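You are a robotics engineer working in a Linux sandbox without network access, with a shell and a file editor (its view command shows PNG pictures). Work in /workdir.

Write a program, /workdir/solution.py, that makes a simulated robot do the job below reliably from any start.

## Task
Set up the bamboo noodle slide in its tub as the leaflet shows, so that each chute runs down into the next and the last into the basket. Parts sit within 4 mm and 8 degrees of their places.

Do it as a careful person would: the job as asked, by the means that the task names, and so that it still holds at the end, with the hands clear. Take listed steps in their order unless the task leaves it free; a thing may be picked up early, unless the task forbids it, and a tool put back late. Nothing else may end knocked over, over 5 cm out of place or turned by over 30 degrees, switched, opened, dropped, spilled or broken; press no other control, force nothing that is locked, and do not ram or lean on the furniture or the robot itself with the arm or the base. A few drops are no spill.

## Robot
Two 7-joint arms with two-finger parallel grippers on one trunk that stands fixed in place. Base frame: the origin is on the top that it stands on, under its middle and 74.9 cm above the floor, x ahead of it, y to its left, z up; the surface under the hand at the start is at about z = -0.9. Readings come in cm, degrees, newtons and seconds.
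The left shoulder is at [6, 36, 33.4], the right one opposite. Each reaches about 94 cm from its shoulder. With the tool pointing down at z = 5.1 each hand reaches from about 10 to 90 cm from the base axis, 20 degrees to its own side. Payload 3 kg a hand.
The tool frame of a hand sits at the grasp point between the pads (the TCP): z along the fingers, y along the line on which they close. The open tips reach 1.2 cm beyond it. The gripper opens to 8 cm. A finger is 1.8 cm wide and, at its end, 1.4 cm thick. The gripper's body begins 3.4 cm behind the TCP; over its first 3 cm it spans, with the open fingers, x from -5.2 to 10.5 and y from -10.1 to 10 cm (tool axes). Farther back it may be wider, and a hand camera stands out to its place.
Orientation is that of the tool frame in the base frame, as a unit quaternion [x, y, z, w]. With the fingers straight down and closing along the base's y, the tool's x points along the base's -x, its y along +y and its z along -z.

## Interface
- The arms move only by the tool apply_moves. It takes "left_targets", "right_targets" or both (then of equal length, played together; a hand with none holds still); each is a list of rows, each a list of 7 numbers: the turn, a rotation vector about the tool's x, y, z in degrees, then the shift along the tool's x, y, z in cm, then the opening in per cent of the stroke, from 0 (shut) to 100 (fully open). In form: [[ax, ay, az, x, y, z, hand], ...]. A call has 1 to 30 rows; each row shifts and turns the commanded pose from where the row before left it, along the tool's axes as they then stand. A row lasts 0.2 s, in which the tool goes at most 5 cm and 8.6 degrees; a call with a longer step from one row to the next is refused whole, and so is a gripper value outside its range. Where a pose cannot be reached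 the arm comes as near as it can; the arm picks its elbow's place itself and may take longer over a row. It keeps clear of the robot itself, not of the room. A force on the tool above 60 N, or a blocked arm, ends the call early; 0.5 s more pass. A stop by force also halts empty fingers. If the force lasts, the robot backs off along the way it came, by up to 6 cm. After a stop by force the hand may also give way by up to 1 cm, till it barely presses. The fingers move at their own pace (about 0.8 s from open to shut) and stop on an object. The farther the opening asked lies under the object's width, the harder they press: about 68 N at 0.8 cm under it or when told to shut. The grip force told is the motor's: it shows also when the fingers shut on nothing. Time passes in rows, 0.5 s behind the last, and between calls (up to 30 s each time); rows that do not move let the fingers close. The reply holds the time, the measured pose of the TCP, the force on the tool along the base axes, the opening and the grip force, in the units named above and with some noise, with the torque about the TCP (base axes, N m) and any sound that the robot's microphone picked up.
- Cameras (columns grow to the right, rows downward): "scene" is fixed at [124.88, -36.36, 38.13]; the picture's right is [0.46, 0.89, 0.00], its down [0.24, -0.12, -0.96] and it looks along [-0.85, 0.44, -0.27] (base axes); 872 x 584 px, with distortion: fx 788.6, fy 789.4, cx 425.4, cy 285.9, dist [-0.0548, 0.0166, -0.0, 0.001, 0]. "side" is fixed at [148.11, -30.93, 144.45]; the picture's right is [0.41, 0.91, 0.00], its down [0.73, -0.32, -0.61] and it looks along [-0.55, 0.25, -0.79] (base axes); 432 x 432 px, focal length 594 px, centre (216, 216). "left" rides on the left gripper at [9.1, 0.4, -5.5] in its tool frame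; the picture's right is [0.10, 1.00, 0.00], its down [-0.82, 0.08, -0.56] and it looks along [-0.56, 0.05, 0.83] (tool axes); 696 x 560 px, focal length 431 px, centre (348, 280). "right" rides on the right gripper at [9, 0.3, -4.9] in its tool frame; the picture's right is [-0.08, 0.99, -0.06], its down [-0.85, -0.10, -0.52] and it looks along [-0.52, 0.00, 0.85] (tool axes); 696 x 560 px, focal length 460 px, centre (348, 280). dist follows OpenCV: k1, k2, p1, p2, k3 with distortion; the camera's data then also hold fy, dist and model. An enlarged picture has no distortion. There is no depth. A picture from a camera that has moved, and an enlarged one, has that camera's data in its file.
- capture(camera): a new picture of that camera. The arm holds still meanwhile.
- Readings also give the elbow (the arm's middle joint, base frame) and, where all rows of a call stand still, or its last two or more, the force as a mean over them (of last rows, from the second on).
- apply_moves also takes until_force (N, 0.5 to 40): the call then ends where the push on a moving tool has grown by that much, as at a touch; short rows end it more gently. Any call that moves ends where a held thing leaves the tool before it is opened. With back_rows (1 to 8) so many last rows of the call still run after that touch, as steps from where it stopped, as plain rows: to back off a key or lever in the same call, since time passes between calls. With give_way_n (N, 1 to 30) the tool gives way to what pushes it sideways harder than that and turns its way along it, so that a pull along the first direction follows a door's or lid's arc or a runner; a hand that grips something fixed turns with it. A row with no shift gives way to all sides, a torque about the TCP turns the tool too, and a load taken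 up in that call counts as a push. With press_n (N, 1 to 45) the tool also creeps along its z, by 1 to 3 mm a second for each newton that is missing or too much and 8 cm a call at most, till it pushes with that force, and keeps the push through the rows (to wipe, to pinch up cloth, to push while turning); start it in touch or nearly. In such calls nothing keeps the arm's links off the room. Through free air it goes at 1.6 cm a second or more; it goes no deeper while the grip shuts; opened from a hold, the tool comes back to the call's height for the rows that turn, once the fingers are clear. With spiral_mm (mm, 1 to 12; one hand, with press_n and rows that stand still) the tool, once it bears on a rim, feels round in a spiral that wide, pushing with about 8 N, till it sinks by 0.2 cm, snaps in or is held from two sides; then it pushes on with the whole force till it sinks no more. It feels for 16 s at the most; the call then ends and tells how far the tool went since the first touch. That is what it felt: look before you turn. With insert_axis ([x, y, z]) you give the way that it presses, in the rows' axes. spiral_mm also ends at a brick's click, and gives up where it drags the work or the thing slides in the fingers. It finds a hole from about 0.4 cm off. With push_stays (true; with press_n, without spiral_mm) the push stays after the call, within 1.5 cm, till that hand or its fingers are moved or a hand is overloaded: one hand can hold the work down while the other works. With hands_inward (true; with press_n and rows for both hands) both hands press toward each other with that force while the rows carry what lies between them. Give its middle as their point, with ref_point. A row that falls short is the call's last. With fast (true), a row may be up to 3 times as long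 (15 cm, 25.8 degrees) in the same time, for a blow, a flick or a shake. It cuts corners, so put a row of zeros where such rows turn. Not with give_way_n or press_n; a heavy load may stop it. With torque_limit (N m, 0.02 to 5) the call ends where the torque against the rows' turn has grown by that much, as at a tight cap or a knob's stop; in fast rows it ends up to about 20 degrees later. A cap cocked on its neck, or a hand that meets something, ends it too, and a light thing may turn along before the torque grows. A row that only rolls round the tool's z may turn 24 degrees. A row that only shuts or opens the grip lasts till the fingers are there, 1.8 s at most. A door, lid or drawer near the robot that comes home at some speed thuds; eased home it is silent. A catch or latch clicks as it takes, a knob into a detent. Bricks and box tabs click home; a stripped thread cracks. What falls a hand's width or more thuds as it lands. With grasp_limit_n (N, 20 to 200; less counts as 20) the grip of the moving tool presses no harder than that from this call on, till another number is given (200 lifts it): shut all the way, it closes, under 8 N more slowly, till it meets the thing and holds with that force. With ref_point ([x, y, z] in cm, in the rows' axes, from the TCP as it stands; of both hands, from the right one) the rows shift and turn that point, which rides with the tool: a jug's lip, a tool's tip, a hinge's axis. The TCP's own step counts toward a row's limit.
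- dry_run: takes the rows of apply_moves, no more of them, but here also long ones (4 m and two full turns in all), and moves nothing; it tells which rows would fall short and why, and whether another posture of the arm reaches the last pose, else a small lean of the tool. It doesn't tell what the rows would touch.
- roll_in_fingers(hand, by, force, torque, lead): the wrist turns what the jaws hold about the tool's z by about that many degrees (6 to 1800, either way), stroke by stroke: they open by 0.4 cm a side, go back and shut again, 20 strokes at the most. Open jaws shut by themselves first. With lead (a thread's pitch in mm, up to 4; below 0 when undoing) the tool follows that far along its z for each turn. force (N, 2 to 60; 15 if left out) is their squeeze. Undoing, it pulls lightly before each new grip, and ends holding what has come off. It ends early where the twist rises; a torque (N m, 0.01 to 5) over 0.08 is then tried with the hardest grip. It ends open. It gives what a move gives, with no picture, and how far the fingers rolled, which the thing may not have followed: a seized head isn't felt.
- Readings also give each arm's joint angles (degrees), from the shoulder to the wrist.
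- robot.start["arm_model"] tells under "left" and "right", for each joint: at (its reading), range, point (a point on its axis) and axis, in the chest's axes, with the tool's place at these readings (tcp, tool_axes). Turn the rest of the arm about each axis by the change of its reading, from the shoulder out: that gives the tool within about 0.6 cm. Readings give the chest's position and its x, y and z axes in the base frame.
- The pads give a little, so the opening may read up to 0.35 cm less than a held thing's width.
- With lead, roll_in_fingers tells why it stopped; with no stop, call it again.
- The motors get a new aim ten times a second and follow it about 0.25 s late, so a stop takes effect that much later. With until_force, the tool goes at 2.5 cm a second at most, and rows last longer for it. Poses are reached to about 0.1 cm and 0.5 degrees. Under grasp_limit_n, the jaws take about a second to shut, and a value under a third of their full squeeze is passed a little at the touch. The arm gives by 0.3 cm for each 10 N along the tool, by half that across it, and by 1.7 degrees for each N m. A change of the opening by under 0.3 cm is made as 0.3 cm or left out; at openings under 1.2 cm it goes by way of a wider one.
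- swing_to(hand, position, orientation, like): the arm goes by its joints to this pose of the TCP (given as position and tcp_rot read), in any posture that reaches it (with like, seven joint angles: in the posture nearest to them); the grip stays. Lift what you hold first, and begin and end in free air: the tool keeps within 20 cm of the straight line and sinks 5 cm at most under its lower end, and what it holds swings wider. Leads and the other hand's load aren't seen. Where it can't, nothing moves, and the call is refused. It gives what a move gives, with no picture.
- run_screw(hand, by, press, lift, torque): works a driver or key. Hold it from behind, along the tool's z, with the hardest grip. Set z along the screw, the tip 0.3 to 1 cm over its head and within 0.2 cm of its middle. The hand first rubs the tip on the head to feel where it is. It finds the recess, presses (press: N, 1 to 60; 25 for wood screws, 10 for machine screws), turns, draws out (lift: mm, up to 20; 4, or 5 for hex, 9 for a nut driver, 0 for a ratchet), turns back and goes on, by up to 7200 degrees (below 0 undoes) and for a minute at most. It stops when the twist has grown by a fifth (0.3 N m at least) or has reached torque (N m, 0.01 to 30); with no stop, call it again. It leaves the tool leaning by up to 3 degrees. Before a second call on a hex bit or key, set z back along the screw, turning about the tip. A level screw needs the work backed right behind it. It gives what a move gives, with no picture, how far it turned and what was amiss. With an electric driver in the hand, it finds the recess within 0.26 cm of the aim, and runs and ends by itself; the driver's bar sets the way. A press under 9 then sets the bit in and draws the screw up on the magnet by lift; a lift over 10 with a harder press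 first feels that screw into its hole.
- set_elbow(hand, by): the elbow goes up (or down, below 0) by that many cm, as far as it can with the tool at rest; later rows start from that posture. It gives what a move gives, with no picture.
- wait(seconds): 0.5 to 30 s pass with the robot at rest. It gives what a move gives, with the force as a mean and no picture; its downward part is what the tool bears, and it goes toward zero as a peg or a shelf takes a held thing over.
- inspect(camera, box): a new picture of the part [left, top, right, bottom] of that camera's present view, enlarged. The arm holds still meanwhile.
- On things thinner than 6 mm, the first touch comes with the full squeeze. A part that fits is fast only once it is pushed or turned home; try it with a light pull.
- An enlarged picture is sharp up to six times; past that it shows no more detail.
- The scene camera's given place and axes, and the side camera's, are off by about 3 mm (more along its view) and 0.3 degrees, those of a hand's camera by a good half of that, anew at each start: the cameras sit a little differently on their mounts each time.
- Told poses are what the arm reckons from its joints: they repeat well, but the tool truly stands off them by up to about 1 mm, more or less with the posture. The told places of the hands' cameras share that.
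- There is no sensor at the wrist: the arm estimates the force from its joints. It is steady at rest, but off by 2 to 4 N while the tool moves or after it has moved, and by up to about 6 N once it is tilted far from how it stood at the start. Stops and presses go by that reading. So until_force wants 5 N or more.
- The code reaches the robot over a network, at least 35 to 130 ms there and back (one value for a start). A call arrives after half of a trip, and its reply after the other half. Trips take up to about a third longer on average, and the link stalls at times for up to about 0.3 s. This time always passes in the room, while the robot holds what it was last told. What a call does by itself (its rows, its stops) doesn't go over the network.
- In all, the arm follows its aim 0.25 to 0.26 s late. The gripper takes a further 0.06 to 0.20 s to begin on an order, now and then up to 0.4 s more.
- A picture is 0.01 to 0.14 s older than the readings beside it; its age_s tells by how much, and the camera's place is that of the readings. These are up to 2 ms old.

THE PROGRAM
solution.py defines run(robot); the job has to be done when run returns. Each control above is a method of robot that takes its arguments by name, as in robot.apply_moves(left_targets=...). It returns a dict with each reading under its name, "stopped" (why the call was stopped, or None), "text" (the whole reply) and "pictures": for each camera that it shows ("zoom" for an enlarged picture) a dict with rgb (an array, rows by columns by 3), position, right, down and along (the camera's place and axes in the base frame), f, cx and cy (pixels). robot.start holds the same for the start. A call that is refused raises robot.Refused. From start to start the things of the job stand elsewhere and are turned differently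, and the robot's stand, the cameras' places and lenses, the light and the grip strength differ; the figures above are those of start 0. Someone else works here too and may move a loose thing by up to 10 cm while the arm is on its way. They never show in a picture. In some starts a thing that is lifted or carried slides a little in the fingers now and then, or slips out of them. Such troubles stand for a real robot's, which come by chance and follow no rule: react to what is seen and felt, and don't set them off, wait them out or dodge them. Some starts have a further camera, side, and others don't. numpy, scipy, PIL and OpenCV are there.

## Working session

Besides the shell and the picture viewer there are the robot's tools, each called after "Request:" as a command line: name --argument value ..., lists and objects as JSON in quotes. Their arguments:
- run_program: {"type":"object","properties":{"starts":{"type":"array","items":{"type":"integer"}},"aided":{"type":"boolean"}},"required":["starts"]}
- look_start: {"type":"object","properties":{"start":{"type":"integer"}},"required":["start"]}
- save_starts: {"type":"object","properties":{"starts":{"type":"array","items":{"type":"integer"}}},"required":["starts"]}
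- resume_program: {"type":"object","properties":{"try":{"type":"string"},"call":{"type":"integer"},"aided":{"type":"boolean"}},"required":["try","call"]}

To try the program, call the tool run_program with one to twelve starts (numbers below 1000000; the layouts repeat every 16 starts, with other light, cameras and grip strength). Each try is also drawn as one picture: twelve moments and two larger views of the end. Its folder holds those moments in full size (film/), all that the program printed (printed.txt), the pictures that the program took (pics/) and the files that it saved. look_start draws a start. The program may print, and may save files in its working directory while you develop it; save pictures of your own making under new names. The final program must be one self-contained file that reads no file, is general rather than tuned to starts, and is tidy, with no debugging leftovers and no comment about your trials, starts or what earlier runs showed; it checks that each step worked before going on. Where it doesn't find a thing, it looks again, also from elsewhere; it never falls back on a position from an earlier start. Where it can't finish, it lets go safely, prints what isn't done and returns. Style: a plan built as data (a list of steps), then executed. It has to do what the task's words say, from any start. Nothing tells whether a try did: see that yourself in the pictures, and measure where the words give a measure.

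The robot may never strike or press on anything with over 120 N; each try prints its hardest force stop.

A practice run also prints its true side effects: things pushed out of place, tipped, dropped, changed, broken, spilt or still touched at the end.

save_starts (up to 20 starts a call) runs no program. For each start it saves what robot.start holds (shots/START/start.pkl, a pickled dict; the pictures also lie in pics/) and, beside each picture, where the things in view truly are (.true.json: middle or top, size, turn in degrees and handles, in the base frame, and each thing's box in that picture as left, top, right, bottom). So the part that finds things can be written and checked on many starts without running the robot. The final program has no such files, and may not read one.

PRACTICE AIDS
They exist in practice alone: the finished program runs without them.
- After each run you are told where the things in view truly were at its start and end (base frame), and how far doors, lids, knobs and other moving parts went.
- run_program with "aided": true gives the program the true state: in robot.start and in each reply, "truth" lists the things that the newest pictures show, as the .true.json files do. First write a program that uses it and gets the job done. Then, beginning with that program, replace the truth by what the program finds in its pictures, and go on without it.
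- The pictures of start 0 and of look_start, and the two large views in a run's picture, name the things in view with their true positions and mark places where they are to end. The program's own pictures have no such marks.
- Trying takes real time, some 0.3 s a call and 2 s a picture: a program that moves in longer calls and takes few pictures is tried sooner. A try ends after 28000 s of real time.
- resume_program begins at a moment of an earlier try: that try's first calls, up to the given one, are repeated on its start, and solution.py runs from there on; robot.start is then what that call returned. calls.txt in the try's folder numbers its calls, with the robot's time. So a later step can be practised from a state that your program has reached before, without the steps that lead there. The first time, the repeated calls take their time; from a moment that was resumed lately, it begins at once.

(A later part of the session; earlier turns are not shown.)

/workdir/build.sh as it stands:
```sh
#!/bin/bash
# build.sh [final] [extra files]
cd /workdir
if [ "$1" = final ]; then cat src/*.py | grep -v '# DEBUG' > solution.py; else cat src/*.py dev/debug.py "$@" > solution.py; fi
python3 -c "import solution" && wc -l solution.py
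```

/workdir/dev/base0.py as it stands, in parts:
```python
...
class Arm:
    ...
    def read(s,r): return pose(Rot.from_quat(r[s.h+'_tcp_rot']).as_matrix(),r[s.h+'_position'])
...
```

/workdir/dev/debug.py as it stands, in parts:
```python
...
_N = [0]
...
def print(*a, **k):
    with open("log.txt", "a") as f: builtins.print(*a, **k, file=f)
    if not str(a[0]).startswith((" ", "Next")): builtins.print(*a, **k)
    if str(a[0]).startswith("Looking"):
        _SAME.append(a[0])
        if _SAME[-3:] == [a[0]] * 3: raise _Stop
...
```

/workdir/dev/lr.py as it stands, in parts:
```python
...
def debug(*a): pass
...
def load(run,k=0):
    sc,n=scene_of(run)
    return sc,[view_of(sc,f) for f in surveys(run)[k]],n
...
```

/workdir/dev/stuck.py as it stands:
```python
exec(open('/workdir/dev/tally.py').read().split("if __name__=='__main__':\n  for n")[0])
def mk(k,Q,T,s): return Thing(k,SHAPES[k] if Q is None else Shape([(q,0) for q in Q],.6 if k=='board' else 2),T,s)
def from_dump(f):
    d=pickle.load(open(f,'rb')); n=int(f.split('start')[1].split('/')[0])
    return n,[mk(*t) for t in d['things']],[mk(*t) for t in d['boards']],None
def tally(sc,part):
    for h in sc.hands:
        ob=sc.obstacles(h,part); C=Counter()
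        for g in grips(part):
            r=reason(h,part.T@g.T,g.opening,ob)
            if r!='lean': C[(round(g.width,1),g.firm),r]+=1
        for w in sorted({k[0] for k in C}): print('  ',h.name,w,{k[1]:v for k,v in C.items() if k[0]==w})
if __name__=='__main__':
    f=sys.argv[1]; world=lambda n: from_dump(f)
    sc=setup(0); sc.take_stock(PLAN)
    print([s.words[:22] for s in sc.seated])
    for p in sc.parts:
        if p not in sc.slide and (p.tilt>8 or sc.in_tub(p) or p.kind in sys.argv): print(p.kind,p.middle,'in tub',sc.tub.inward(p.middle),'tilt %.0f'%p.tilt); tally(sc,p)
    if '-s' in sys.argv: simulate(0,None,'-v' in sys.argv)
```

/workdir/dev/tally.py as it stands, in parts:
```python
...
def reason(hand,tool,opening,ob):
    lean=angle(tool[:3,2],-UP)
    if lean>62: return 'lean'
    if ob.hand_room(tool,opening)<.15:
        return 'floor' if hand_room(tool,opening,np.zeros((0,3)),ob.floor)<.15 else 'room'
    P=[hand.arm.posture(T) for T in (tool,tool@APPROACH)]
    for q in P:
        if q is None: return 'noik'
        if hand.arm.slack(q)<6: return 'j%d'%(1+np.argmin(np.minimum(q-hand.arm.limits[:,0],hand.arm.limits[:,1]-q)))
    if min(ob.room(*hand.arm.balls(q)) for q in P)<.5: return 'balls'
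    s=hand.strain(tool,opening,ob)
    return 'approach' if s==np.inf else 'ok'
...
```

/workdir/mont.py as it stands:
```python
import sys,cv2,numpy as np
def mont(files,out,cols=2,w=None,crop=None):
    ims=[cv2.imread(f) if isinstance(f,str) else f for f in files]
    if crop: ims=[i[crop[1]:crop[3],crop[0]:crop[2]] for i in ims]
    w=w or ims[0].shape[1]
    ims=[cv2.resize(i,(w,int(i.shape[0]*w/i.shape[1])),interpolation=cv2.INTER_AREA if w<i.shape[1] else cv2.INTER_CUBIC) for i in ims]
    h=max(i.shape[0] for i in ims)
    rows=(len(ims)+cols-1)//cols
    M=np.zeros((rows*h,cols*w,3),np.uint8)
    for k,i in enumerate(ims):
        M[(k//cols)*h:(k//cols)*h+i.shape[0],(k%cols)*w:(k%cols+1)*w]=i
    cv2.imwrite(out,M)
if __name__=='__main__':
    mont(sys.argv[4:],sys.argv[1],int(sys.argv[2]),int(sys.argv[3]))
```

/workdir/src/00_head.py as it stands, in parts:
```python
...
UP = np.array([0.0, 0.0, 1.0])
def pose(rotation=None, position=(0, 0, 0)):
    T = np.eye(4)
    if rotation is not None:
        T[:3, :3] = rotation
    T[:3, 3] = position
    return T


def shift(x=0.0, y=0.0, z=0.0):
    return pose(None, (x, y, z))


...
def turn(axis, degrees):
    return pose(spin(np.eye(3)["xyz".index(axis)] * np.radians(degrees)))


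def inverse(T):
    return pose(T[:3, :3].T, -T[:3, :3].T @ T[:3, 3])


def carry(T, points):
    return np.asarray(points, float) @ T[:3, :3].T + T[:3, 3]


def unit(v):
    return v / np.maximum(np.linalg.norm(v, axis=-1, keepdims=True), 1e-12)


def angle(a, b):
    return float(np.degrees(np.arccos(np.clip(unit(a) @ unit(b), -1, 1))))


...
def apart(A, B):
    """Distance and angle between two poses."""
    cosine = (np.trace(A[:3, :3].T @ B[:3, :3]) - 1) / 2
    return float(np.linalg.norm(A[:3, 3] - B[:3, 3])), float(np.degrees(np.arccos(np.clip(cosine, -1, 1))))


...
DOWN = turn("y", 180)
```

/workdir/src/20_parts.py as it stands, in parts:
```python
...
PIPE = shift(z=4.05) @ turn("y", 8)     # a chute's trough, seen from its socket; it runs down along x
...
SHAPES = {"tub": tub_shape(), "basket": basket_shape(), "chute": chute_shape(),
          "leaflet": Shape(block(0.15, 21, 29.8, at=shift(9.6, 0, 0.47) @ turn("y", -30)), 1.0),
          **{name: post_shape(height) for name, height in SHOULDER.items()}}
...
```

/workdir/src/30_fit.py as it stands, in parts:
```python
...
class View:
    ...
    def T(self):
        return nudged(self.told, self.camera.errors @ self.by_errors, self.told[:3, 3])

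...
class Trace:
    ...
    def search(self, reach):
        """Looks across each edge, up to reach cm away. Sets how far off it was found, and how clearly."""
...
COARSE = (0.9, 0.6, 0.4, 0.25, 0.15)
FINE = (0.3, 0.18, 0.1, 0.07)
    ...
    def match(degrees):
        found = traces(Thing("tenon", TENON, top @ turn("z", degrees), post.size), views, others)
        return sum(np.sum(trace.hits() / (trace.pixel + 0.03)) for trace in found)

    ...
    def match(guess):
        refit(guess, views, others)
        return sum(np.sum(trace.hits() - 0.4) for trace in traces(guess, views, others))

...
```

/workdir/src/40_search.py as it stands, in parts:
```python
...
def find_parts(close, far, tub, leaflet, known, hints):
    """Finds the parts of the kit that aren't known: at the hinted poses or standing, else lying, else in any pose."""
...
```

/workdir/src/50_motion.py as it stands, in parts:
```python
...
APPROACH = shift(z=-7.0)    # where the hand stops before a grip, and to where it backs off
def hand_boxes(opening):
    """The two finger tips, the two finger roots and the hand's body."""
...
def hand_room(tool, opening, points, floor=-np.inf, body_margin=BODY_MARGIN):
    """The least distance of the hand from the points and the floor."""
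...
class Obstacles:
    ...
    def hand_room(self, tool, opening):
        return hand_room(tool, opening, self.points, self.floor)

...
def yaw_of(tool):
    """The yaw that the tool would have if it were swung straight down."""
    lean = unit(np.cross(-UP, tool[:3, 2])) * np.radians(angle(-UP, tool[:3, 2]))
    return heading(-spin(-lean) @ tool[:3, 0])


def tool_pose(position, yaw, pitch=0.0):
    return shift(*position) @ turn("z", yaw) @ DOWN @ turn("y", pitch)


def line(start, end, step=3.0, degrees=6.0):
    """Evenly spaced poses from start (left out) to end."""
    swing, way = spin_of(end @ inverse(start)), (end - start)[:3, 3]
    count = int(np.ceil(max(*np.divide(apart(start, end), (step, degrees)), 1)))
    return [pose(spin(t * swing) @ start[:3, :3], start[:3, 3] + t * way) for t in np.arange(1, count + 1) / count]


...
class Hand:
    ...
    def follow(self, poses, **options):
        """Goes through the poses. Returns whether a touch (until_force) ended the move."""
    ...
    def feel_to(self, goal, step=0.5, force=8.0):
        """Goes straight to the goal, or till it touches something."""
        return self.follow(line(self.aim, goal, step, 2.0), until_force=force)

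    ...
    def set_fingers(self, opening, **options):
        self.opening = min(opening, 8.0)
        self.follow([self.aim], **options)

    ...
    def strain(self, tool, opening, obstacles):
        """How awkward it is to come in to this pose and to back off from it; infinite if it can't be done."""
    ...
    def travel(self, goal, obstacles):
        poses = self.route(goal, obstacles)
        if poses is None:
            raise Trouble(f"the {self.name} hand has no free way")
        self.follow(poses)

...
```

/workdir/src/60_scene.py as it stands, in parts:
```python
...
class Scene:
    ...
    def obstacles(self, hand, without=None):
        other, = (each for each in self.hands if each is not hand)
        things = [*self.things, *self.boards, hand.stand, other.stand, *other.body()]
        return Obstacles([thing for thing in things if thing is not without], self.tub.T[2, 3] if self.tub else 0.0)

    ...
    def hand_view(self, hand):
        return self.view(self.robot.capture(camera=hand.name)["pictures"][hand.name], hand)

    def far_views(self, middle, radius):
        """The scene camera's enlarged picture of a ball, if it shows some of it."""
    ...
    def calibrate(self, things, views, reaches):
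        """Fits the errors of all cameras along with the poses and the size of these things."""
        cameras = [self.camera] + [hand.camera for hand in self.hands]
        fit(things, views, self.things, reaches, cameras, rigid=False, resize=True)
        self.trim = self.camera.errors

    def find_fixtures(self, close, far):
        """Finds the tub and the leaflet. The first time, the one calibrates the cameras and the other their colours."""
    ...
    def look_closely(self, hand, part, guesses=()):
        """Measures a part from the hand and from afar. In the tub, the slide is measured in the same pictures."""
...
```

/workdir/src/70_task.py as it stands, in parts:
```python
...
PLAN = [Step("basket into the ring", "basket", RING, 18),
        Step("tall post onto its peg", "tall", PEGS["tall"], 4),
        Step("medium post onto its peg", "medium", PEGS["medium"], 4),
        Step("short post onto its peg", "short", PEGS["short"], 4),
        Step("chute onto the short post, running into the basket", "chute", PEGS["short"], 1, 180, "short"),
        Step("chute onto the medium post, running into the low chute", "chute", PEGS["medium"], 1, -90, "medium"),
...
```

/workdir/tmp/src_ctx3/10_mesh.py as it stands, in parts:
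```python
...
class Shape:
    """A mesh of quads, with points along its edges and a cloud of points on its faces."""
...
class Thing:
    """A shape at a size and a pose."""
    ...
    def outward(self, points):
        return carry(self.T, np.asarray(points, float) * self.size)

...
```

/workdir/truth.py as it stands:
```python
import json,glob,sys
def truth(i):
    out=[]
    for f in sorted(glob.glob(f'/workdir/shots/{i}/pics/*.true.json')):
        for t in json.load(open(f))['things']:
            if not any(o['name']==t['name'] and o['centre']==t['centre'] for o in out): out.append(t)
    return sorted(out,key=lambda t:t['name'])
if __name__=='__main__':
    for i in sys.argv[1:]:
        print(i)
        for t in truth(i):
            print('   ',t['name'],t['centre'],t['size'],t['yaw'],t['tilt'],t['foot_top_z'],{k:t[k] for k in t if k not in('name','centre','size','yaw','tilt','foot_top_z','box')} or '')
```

```bash
cd /workdir && cat > log.sh <<'EOF'
#!/bin/bash
for d in "$@"; do echo "== $d"; python3 - "$d" <<'PY'
import sys,re
sv=False
for l in open(sys.argv[1]+'/log.txt'):
    l=re.sub(r' +',' ',l.rstrip())
    if ' survey t=' in l: print(l.split(' t=')[0]+']',end=''); sv=True; n=0; continue
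    if sv:
        m=re.match(r' (\w+) (\S+) (\[.*\]) yaw (\S+) tilt (\S+)',l)
        if m:
            n+=1
            if float(m[5])>5 or float(m[2])<.5: print(' %s %s %s y%s t%s;'%m.groups(),end='')
            continue
        print(' n=%d'%(n-1)); sv=False
    if 'left at' in l:
        v=[abs(float(x)) for x in re.findall(r'-?\d+\.\d*',l)]
        if max(v[:3])>.25 or v[3]>4: print(l)
    elif 'reach' in l: print(re.sub(r'grip \d+ ','',l))
    elif re.search("Looking|Not done|set up|no route|Error|Traceback|sticks|jumps|gone| moved t|let down",l): print(l[:110])
PY
done
EOF
./log.sh runs/013_start{33,45,36}; python3 mont.py tmp/m.jpg 1 2000 $(ls runs/013_start40/d*survey.jpg | tail -1) $(ls runs/013_start39/d*survey.jpg | tail -1) $(ls runs/013_start33/d*survey.jpg | tail -1)
```

```text
== runs/013_start33
 [1 survey] n=7
 reach right basket [ 60. -26.8 2.6] cost 3.4 [ 2.6 -3. 3.2] lean 20 open 2.2
Looking again: TEST DROP in row 28.
 [3 survey] n=7
 reach left tall [ 38.8 -25.2 9.3] cost 3.3 [-0. -0. 14.7] lean 0 open 5.8
 reach left medium [ 45.7 -16. 6.5] cost 3.3 [-0. 0. 9.2] lean 0 open 5.8
Looking again: TEST DROP in row 8.
 [9 survey] medium 0.96 [54.43 22.28 3.28] y-81.9 t109.4; n=7
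 reach left medium [54.4 22.3 3.3] cost 5.4 [-0.2 0. 4.8] lean 24 open 5.8 STOPOVER
 left at [-0.13 -0.11 -0.11] deg 30.2
 reach left medium [ 42.8 -17.2 2.4] cost 9.9 [-0.2 0.1 9. ] lean 35 open 5.8
 reach right short [ 52.1 -30.9 3.7] cost 4.1 [ 0. -0. 3.6] lean 1 open 5.8
 reach right chute [36. 32.6 2.8] cost 4.7 [ 2. -0. 3.5] lean 8 open 6.2
Looking again: the chute is not where it should be.
 [23 survey] n=7
 reach left chute [60.4 35.7 3.6] cost 5.5 [-1. 0. 3.9] lean 8 open 6.2
 reach left chute [67. 31.5 3.6] cost 3.4 [ 2. -0. 3.5] lean 8 open 6.2
 reach left chute [33.7 37.3 2.8] cost 5.3 [ 2. -0. 3.5] lean 23 open 6.2
Looking again: TEST DROP in row 15.
 [33 survey] chute 0.69 [39.78 23.54 1.78] y90.5 t76.1; n=7
 reach left chute [50.6 12.7 14.3] cost 3.6 [ 2. -0. 3.5] lean 8 open 6.2 STOPOVER
 reach right chute [57.4 5.2 8.8] cost 4.4 [ 2. -0. 3.5] lean 8 open 6.2 STOPOVER
 reach left short [57.4 5.1 4.1] cost 4.1 [-0. 0. 3.6] lean 0 open 5.8 STOPOVER
 reach left medium [50.8 12.7 7. ] cost 3.2 [ 0. -0. 9.2] lean 0 open 5.8 STOPOVER
 reach left medium [50. 24. 5.8] cost 3.1 [ 0. -0. 9.2] lean 0 open 5.8 STOPOVER
 reach left medium [50.1 24. 5.8] cost 3.1 [ 0. -0. 9.2] lean 0 open 5.8 STOPOVER
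 reach left medium [50. 24. 5.8] cost 3.1 [ 0. -0. 9.2] lean 0 open 5.8 STOPOVER
 reach left medium [50. 24. 5.8] cost 3.1 [ 0. -0. 9.2] lean 0 open 5.8 STOPOVER
 reach left medium [50. 24. 5.8] cost 3.1 [ 0. -0. 9.2] lean 0 open 5.8 STOPOVER
 reach left medium [50.1 24. 5.8] cost 3.1 [ 0. -0. 9.2] lean 0 open 5.8 STOPOVER
 reach left medium [50.1 23.9 5.8] cost 3.1 [ 0. -0. 9.2] lean 0 open 5.8 STOPOVER
 reach left medium [50. 24. 5.8] cost 3.1 [ 0. -0. 9.2] lean 0 open 5.8 STOPOVER
 reach left medium [50. 23.9 5.8] cost 3.1 [ 0. -0. 9.2] lean 0 open 5.8 STOPOVER
 reach left medium [50. 24. 5.8] cost 3.1 [ 0. -0. 9.2] lean 0 open 5.8 STOPOVER
 reach left medium [50.1 24. 5.8] cost 3.1 [ 0. -0. 9.2] lean 0 open 5.8 STOPOVER
Not done: medium post onto its peg; short post onto its peg; chute onto the short post, running into the baske
== runs/013_start45
 [1 survey] chute 0.73 [23.96 47.78 1.46] y135.7 t69.6; n=7
 reach right basket [57.5 -8.6 2. ] cost 3.5 [2.7 3.2 3.3] lean 20 open 2.2
 reach left tall [ 37.6 -15.2 9.1] cost 3.7 [ 0. 0. 15.6] lean 0 open 6.0
 reach right medium [37.6 -8.5 6.1] cost 3.6 [0. 0. 9.8] lean 0 open 6.0
 reach right short [ 59.2 -16.8 3.2] cost 4.0 [-0. -0. 3.9] lean 0 open 6.0
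 reach left chute [52.6 44.5 3. ] cost 3.8 [-1. 0. 4.1] lean 8 open 6.5
 reach left chute [38.9 47.5 3. ] cost 4.6 [ 2. -0. 3.7] lean 8 open 6.5
Looking again: TEST DROP in row 23.
 [23 survey] chute 0.74 [23.98 47.77 1.51] y135.6 t69.6; n=7
 reach left chute [24. 47.8 1.5] cost 12.3 [ 0. -1.3 0.3] lean 20 open 4.2 STOPOVER
 [25 gone t=569 cpu=218] chute 0.17 [24.01 47.79 1.51] yaw 135.7 tilt 68.9
Looking again: the chute is not between the fingers.
 [26 survey] chute 0.75 [23.98 47.76 1.51] y135.5 t69.4; n=7
 reach left chute [24. 47.8 1.5] cost 12.2 [ 0. -1.3 0.3] lean 21 open 4.2 STOPOVER
Looking again: TEST DROP in row 4.
 [28 survey] chute 0.74 [19.09 47.92 1.07] y111.9 t172.1; n=7
 reach left chute [19.1 47.9 1.1] cost 8.3 [ 0. 0.5 -0. ] lean 60 open 4.2 STOPOVER
 unmoved chute 0.28 [30 moved t=838 cpu=298] chute 0.28 [38.64 21.8 14.32] yaw 20.1 tilt 1.1
Looking again: the chute is no longer where it was.
 [31 survey] chute 0.74 [19.1 47.92 1.07] y111.8 t172.2; n=7
 reach left chute [19.1 47.9 1.1] cost 10.3 [ 0. 0.5 -0. ] lean 60 open 4.2 STOPOVER
 unmoved chute 0.72 unmoved short 0.83 unmoved tall 0.09 [33 moved t=961 cpu=332] tall 0.09 [36.32 11.67 9.6 ]
Looking again: the tall post is no longer where it was.
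 [34 survey] chute 0.73 [19.1 47.92 1.07] y111.8 t172.1; n=7
 reach left chute [19.1 47.9 1.1] cost 16.3 [ 0. 0.5 -0. ] lean 60 open 4.2 STOPOVER
 left at [0.37 0.33 0.17] deg 5.8
 reach left chute [37.6 37.6 2.7] cost 10.5 [0. 0.6 0. ] lean 4 open 4.2 STOPOVER
Looking again: the chute is not where it should be.
 [40 survey] chute 0.73 [37.55 37.61 2.01] y-13.3 t76.0; n=7
 reach left chute [37.6 37.6 2. ] cost 9.3 [0. 0.8 0.3] lean 14 open 4.2 STOPOVER
Looking again: stopped in row 9 (left hand): the held thing left the tool; the commanded pose is now the measu
 [42 survey] chute 0.80 [46.87 44.55 2.01] y-161.7 t75.8; n=7
 reach left chute [46.9 44.5 2. ] cost 10.1 [-8.1 0. 5.4] lean 42 open 2.0 STOPOVER
 reach right chute [ 48.1 -12. 3. ] cost 3.3 [-2. 0. 4.3] lean 8 open 6.5
The slide is set up.
== runs/013_start36
 [1 survey] n=7
 reach left basket [61.3 -8.1 2. ] cost 3.7 [1.7 3.6 3.2] lean 20 open 2.2
Looking again: the basket is not where it should be.
 [3 survey] n=7
 reach right basket [ 58.3 -13. 2. ] cost 3.9 [2.6 3. 3.2] lean 20 open 2.2
Looking again: TEST DROP in row 14.
 [5 survey] basket 0.64 [56.71 0.07 2.53] y-2.3 t49.2; n=7
 reach left basket [56.7 0.1 2.5] cost 3.6 [-0.7 4. 3.2] lean 30 open 2.2
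 reach left tall [ 42.7 -17.4 8.8] cost 3.5 [-0. -0. 14.9] lean 0 open 5.9
 reach left medium [ 44.3 -12.5 5.9] cost 3.4 [-0. -0. 9.3] lean 0 open 5.9
Looking again: TEST DROP in row 3.
 [15 survey] n=7
 reach left medium [ 44.4 -12.7 5.9] cost 3.4 [-0. -0. 9.3] lean 0 open 5.9
 reach left short [ 50.5 -20.3 3.1] cost 4.4 [-0. -0. 3.7] lean 0 open 5.9
 reach left chute [60.3 42. 2.9] cost 4.7 [-2. 0. 4.1] lean 8 open 6.3
Looking again: the rows must be a list of 1 to 30 entries.
Looking again: the left hand fell short of its aim.
 [25 survey] n=7
 reach left chute [52.4 43.9 2.9] cost 4.0 [-1. 0. 4.] lean 8 open 6.3
 reach left chute [ 54.1 -14.1 2.9] cost 3.6 [ 2. -0. 3.5] lean 8 open 6.3
 reach left chute [35.4 41.5 2.2] cost 5.2 [ 2. -0. 3.5] lean 8 open 6.3
Looking again: stopped in row 16 (left hand): the held thing left the tool; the commanded pose is now the meas
 [35 survey] chute 0.68 [30.03 47.18 1.25] y34.0 t75.5; n=7
 reach left chute [30. 47.2 1.2] cost 11.7 [ 0. -1.1 -0.2] lean 35 open 4.1 STOPOVER
 reach right chute [ 54.9 -11.4 2. ] cost 9.4 [-7.7 0. 5.2] lean 41 open 2.0 STOPOVER
 reach right chute [ 53.9 -14. 2.9] cost 3.2 [-2. 0. 4.1] lean 8 open 6.3
The slide is set up.
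```

View /workdir/tmp/m.jpg

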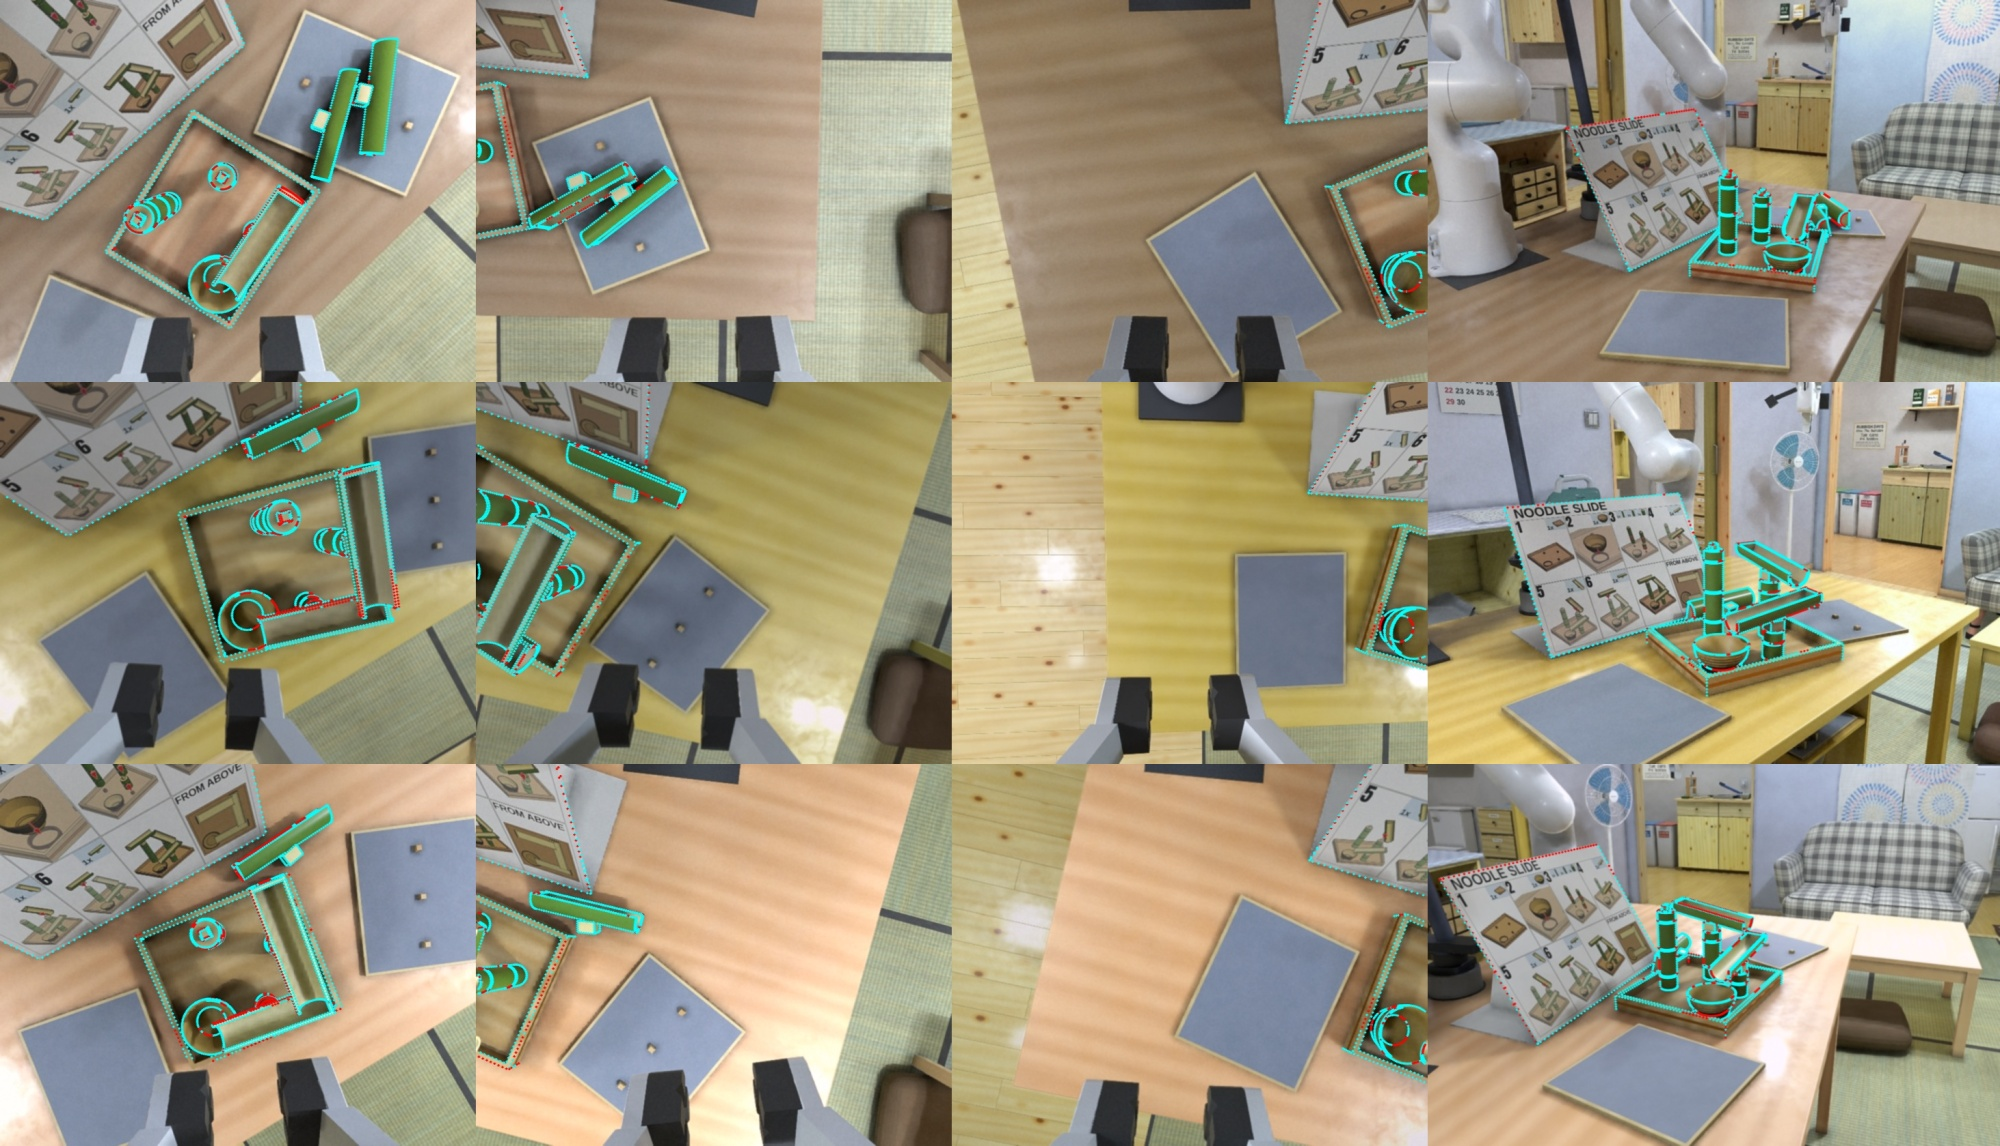

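```bash
cd /workdir && export OMP_NUM_THREADS=1 OPENBLAS_NUM_THREADS=1
python3 - <<'EOF'
s=open('dev/tally.py').read()
s=s.replace("""        return 'floor' if hand_room(tool,opening,np.zeros((0,3)),ob.floor)<.15 else 'room'""","""        if hand_room(tool,opening,np.zeros((0,3)),ob.floor)<.15: return 'floor'
        B=hand_boxes(opening); L=carry(inverse(tool),ob.points)
        d=np.array([np.linalg.norm(np.maximum(np.maximum(b[0]-L,L-b[1]),0),axis=1).min() for b in B]); d[4:]-=.5
        return '+'.join(sorted({'tip tip root root palm upper side cam cam bracket wrist pod'.split()[k] for k in np.flatnonzero(d<.15)}))""")
open('dev/tally.py','w').write(s)
s=open('dev/stuck.py').read()
s=s.replace("if r!='lean'","if r not in('lean','floor')").replace("round(g.width,1),g.firm","float(round(g.width,1)),g.firm")
open('dev/stuck.py','w').write(s)
EOF
for n in 40 39 33; do python3 dev/stuck.py $(ls runs/013_start$n/s0*.pkl | tail -1) | tail -n +2; done
```

```text
chute [48.39 31.58  2.83] in tub [ 30.07 -11.2    3.01] tilt 86
   left (0.4, False) {'side': 1}
   left (2.7, False) {'palm+root+side': 2, 'root': 16, 'root+tip': 8}
   right (0.4, False) {'side': 1}
   right (2.7, False) {'palm+root+side': 2, 'root': 16, 'root+tip': 8}
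chute [48.11 24.38  2.66] in tub [23.15 -8.06  2.83] tilt 75
   left (0.4, False) {'palm+side+tip+upper': 1, 'palm+tip': 2}
   left (2.7, False) {'palm+upper': 2, 'upper': 17}
   right (0.4, False) {'palm+side+tip+upper': 1, 'palm+tip': 2}
   right (2.7, False) {'palm+upper': 2, 'upper': 17}
chute [33.56 26.89  1.32] in tub [ 7.37 19.4   1.92] tilt 77
   left (0.4, False) {'palm+pod+root+upper+wrist': 2}
   left (2.9, False) {'cam+pod+upper+wrist': 2, 'pod+upper+wrist': 2, 'cam+palm+pod+upper+wrist': 4, 'cam+upper+wrist': 4, 'palm+pod+side+upper+wrist': 10, 'palm+pod+upper+wrist': 2}
   right (0.4, False) {'palm+pod+root+upper+wrist': 2}
   right (2.9, False) {'cam+pod+upper+wrist': 2, 'pod+upper+wrist': 2, 'cam+palm+pod+upper+wrist': 4, 'cam+upper+wrist': 4, 'palm+pod+side+upper+wrist': 10, 'palm+pod+upper+wrist': 2}
chute [39.78 23.54  1.78] in tub [14.63 16.46  1.93] tilt 76
   left (0.4, False) {'cam+palm+pod+side+upper+wrist': 2}
   left (2.7, False) {'pod+root+tip+upper': 6, 'pod+tip+upper': 4, 'cam+root+tip+upper': 2, 'root+tip+upper': 2, 'cam+pod+root+tip+upper': 2, 'palm+pod+root+tip+upper': 4}
   right (0.4, False) {'cam+palm+pod+side+upper+wrist': 2}
   right (2.7, False) {'pod+root+tip+upper': 6, 'pod+tip+upper': 4, 'cam+root+tip+upper': 2, 'root+tip+upper': 2, 'cam+pod+root+tip+upper': 2, 'palm+pod+root+tip+upper': 4}
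```

```bash
cd /workdir && cat > dev/mkresume.py <<'EOF'
"""mkresume.py run dumpnumber : writes tmp/state.pkl and prints the call to resume at"""
exec(open('/workdir/dev/lr.py').read())
run,k=sys.argv[1],int(sys.argv[2])
f=f'/workdir/tmp/cal_{run}.pkl'
if not os.path.exists(f):
    sc,views,n=load(run); close,far=views[:-1],views[-1:]
    sc.find_fixtures(close,far); sc.parts=find_parts(close,far,sc.tub,sc.leaflet,[],[]); sc.calibrate([sc.tub]+sc.parts,views,COARSE[1:]+FINE)
    pickle.dump({c.name:(c.errors,c.gains) for c in {v.camera for v in views}},open(f,'wb'))
d=pickle.load(open(f'/workdir/runs/{run}/s{k:03d}.pkl','rb')); d.pop('views'); d['cams']=pickle.load(open(f,'rb')); d['n']=int(run.split('start')[1])
pickle.dump(d,open('/workdir/tmp/state.pkl','wb'))
t=float(re.search(r'\[%d survey t=(\d+)'%k,open(f'/workdir/runs/{run}/log.txt').read())[1])
print('call',[l.split()[0] for l in open(f'/workdir/runs/{run}/calls.txt') if 'inspect' in l and abs(float(l.split()[1])-t)<3])
EOF
cat > dev/resume.py <<'EOF'

_Scene = Scene
class _Start:
    def __init__(s, robot, start): s.r, s.start = robot, start
    def __getattr__(s, k): return getattr(s.r, k)
def Scene(robot):
    d = pickle.load(open("/workdir/tmp/state.pkl", "rb"))
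    sc = _Scene(_Start(robot, pickle.load(open(f"/workdir/shots/{d['n']}/start.pkl", "rb"))))
    mk = lambda k, Q, T, s: Thing(k, SHAPES[k] if Q is None else Shape([(q, 0) for q in Q], .6), T, s)
    th = [mk(*t) for t in d["things"]]; sc.tub, sc.leaflet, *sc.parts = th; sc.boards = [mk(*t) for t in d["boards"]]
    sc.seated = {PLAN[k]: th[v] for k, v in d["seated"].items()}
    r = robot.wait(seconds=.5)
    for c in [sc.camera] + [h.camera for h in sc.hands]: c.errors, c.gains = d["cams"][c.name]
    for h in sc.hands: h.reply = r; h.aim = h.tool; h.opening = 2.0
    sc.trim = sc.camera.errors
    def once(plan): del sc.survey
    sc.survey = once; _N[0] = 1
    return sc
EOF
cat > tmp/x1.py <<'EOF'

def run(robot):
    sc = Scene(robot); hand = sc.hands[0]
    part = max(sc.parts, key=lambda p: p.tilt)
    axis = unit(part.T[:3, :3] @ PIPE[:3, 0] * [1, 1, 0]); sgn = np.sign(axis[1]); axis = axis * sgn
    p = part.outward(carry(PIPE, [6 * sgn, 0, 0])) + UP * (2.2 * part.size + 1.05)
    ob = sc.obstacles(hand, part)
    tool = min((tool_pose(p, yaw, pitch) for yaw in range(0, 360, 15) for pitch in (0, 15, -15)), key=lambda T: hand.strain(T, 0, ob) + hand.strain(shift(*axis * 10) @ T, 0, ob))
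    print("strain", hand.strain(tool, 0, ob), yaw_of(tool), angle(tool[:3, 2], -UP))
    hand.opening = 0
    hand.travel(tool @ APPROACH, sc.obstacles(hand))
    print("touch", hand.feel_to(shift(z=-.5) @ tool, force=6), (hand.tool - tool)[:3, 3], hand.reply["left_ft_force"])
    for k in range(3):
        try: hand.follow(line(hand.aim, shift(*axis * 4) @ hand.aim, 0.5), press_n=7, insert_axis=(-hand.aim[2, :3]).tolist())
        except Trouble as t: print("T", t)
        print("drag", (hand.tool - tool)[:3, 3], hand.reply["left_ft_force"]); hand.aim = hand.tool
    print("text", hand.reply["text"][:300])
    hand.follow(line(hand.aim, hand.aim @ APPROACH, 1.0))
    before = part.T; part.T = shift(*axis * 12) @ part.T
    sc.look_closely(hand, part, [shift(*axis * k) @ before for k in range(0, 12, 2)])
    print("moved", (part.T - before)[:3, 3], apart(part.T, before))
    # pinch across the depth
    pipe = pose(PIPE[:3, :3], PIPE[:3, 3] * part.size)
    C = [part.T @ pipe @ shift(x) @ turn("x", r) @ shift(z=1.05) @ turn("z", f) @ DOWN for x in (3, -3) for r in (86, -86) for f in (0, 180)]
    C = [shift(*(part.T @ pipe)[:3, 2] * -.8) @ T for T in C]
    ob = sc.obstacles(hand, part); tool = min(C, key=lambda T: hand.strain(T, 4.4, ob))
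    print("strain", hand.strain(tool, 4.4, ob)); hand.opening = 4.4
    hand.travel(tool @ APPROACH, sc.obstacles(hand)); hand.feel_to(tool)
    hand.set_fingers(0, grasp_limit_n=20); print("w", hand.width)
    for k in range(3):
        hand.follow(line(hand.aim, shift(z=1.5) @ hand.aim, .3)); print("w", hand.width)
    hand.follow([hand.aim] * 20); print("w", hand.width)
    debug("end", sc, [sc.hand_view(hand)] + sc.far_views(hand.tool[:3, 3], 15), [])
EOF
export OMP_NUM_THREADS=1; ls runs/013_start39/*.pkl runs/013_start33/*.pkl runs/013_start40/*.pkl; python3 dev/mkresume.py 013_start39 $(ls runs/013_start39/s0*.pkl | tail -3 | head -1 | sed 's/.*s0*\([0-9]*\).pkl/\1/'); ./build.sh dev/resume.py tmp/x1.py
```

```text
runs/013_start33/s009.pkl
runs/013_start33/s033.pkl
runs/013_start39/s027.pkl
runs/013_start39/s028.pkl
runs/013_start39/s029.pkl
runs/013_start40/s019.pkl
runs/013_start40/s032.pkl
runs/013_start40/s033.pkl
call ['396']
1701 solution.py
```

Request:
resume_program --try "013_start39" --call 396

```text
start 39: the program ran to its end; ended at 857 s after 20 calls; force stops 0; side effects: slide tall chute is still touched; picture: runs/014_start39/film.png
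truly, at the start (base frame, cm): noodle tub middle [50.8, 14.0, 1.1], turned 74.0 degrees; catch basket middle [57.6, -9.4, 2.3], turned 85.0 degrees; short bamboo post middle [49.5, -24.1, 3.5], turned -165.0 degrees; bamboo chute middle [64.7, 36.8, 3.2], turned -62.0 degrees; medium bamboo post middle [41.2, -18.4, 6.5], turned 115.0 degrees; bamboo chute middle [52.2, 41.3, 3.2], turned -100.0 degrees; tall bamboo post middle [45.2, -6.0, 9.5], turned -157.0 degrees; bamboo chute middle [40.4, 43.2, 2.4], turned 85.0 degrees; bamboo post board middle [53.3, -16.2, -0.2], turned 91.0 degrees; chute board middle [54.5, 41.1, 0.2], turned 68.0 degrees
truly, at the end (base frame, cm): noodle tub middle [50.8, 14.0, 1.1], turned 74.0 degrees; catch basket middle [54.7, 4.7, 2.8], turned -37.0 degrees; short bamboo post middle [58.4, 14.1, 3.9], turned -106.0 degrees; bamboo chute middle [58.5, 14.2, 8.9], turned -106.0 degrees; medium bamboo post middle [50.9, 22.1, 7.0], turned -16.0 degrees; bamboo chute middle [50.8, 22.1, 14.9], turned -16.0 degrees; tall bamboo post middle [42.9, 14.6, 10.0], turned 164.0 degrees; bamboo chute middle [33.9, 38.6, 6.6], turned 91.0 degrees; chute board middle [54.5, 41.1, 0.2], turned 67.0 degrees; noodle slide leaflet middle [20.2, 8.3, 12.7], turned 87.0 degrees; white paper panel middle [43.1, 49.2, -32.8], turned 91.0 degrees
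strain 3.8418430270574464 -14.999999999999996 14.999999999999996
touch True [ 0.1  -0.17  0.41] [0.6, 1.1, -0.3]
drag [0.74 3.77 0.42] [-0.1, -5.5, 8.3]
drag [1.17 7.71 0.42] [1.1, -4.2, 6.2]
drag [ 1.63 11.68  0.44] [1.2, -5.2, 7.0]
text t: 830.5
left_position: [34.71, 44.86, 5.36]
left_tcp_rot: [0.129, 0.983, 0.014, -0.131]
left_ft_force: [1.2, -5.2, 7.0]
left_ft_torque: [-0.18, 0.03, -0.12]
left_gripper_width: 0.0
left_gripper_force: 3.9
left_joint angles: [-12.5, 6.3, -4.0, 163.6, -17.7, 24.3, -14.4]
left_elbow: [17.2, 39.08, 63.
moved [ 1.48 11.49  0.06] (11.583253108564069, 0.8016955577255349)
strain 3.30225907772981
w 0.59
w 0.59
w 0.59
w 0.59
w 0.59
```

View /workdir/runs/014_start39/d003_end.jpg

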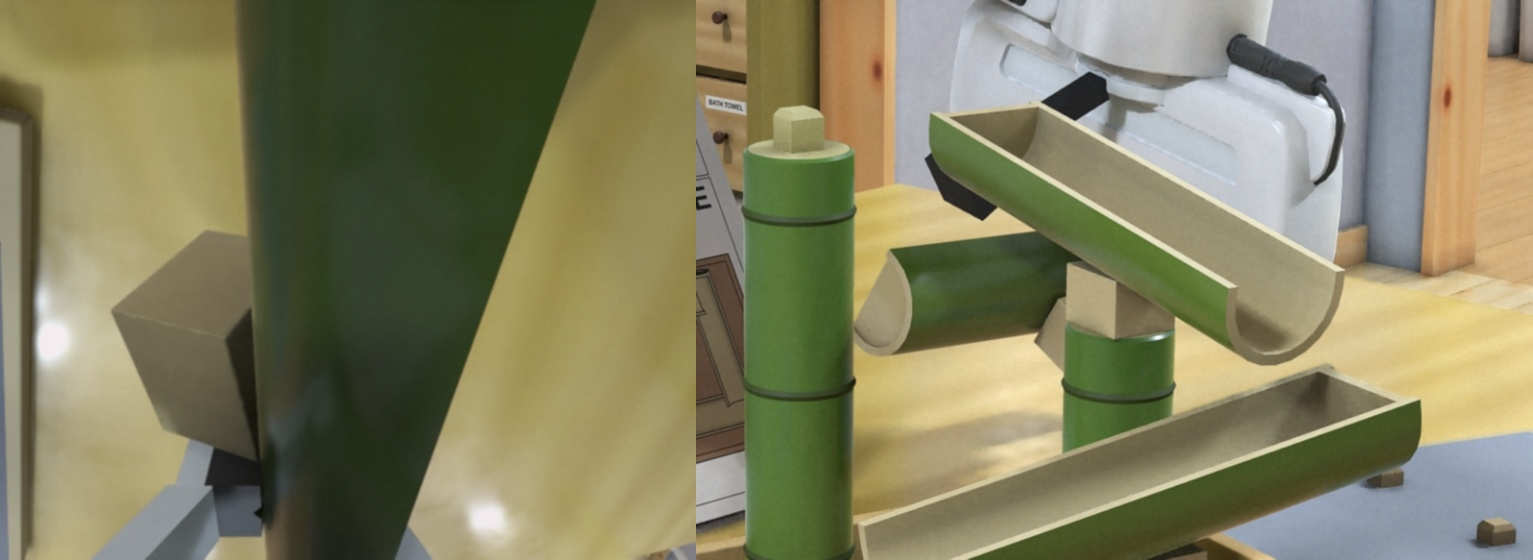

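```bash
cd /workdir && ls runs/013_start45/d0{25,30,33,38,39}*; grep -A30 "reach left chute \[37.6 37.6  2.7" runs/013_start45/log.txt | grep -vE "settle|unmoved" | head -14 | cut -c1-100;  python3 mont.py tmp/m.jpg 2 1000 runs/013_start45/d0{25,30,33,39}*; ./log.sh runs/013_start42 | sed -n 5,14p
```

```text
runs/013_start45/d025_gone.jpg
runs/013_start45/d030_moved.jpg
runs/013_start45/d033_moved.jpg
runs/013_start45/d038_close.jpg
runs/013_start45/d039_close.jpg
   reach left chute [37.6 37.6  2.7] cost 10.5 grip 535 [0.  0.6 0. ] lean 4 open 4.2 STOPOVER
      [39 close t=1141 cpu=377] chute 0.38 [37.57 37.61  2.62] yaw -13.2 tilt 104.1 | tub 0.88 [42.9
Looking again: the chute is not where it should be.
      [40 survey t=1227 cpu=396] tub 0.88 [42.95 15.45  0.81] yaw 107.6 tilt 0.0
         leaflet 0.73 [19.74  5.   12.65] yaw 15.3 tilt 0.0
         chute 0.77 [38.55 21.98 14.38] yaw 18.7 tilt 0.1
         chute 0.86 [49.1  19.74  8.46] yaw -72.3 tilt 0.2
         short 0.94 [49.09 19.63  3.61] yaw 106.7 tilt 0.3
         medium 1.01 [38.62 22.07  6.56] yaw 17.8 tilt 0.1
         tall 1.04 [36.17 11.69  9.48] yaw 16.9 tilt 0.0
         basket 0.69 [51.11  9.89  2.47] yaw 59.7 tilt 0.4
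         chute 0.73 [37.55 37.61  2.01] yaw -13.3 tilt 76.0
Next: chute onto the tall post, running into the middle chute.
   reach left chute [37.6 37.6  2. ] cost 9.3 grip 543 [0.  0.8 0.3] lean 14 open 4.2 STOPOVER
 [3 survey] basket 0.69 [ 55.58 -22.32 2.36] y1.3 t12.8; n=7
 reach right basket [ 55.6 -22.3 2.4] cost 3.1 [ 3.5 -2.1 3.3] lean 18 open 2.2
 reach left tall [ 34.3 -29.6 9.3] cost 3.3 [-0. 0. 15.3] lean 0 open 6.0
 reach right medium [ 46. -31.8 6.4] cost 3.7 [-0. 0. 9.5] lean 0 open 6.0
 reach right short [ 45.7 -39.5 3.6] cost 4.3 [-0. 0. 3.8] lean 0 open 6.0
Looking again: the short post is not where it should be.
 [18 survey] n=7
 reach right short [ 42.6 -33.1 3.6] cost 4.8 [-0. 0. 3.8] lean 0 open 6.0
 reach left chute [46. 27.1 3.3] cost 4.2 [-1. 0. 4.1] lean 8 open 6.4
Looking again: TEST DROP in row 26.
```

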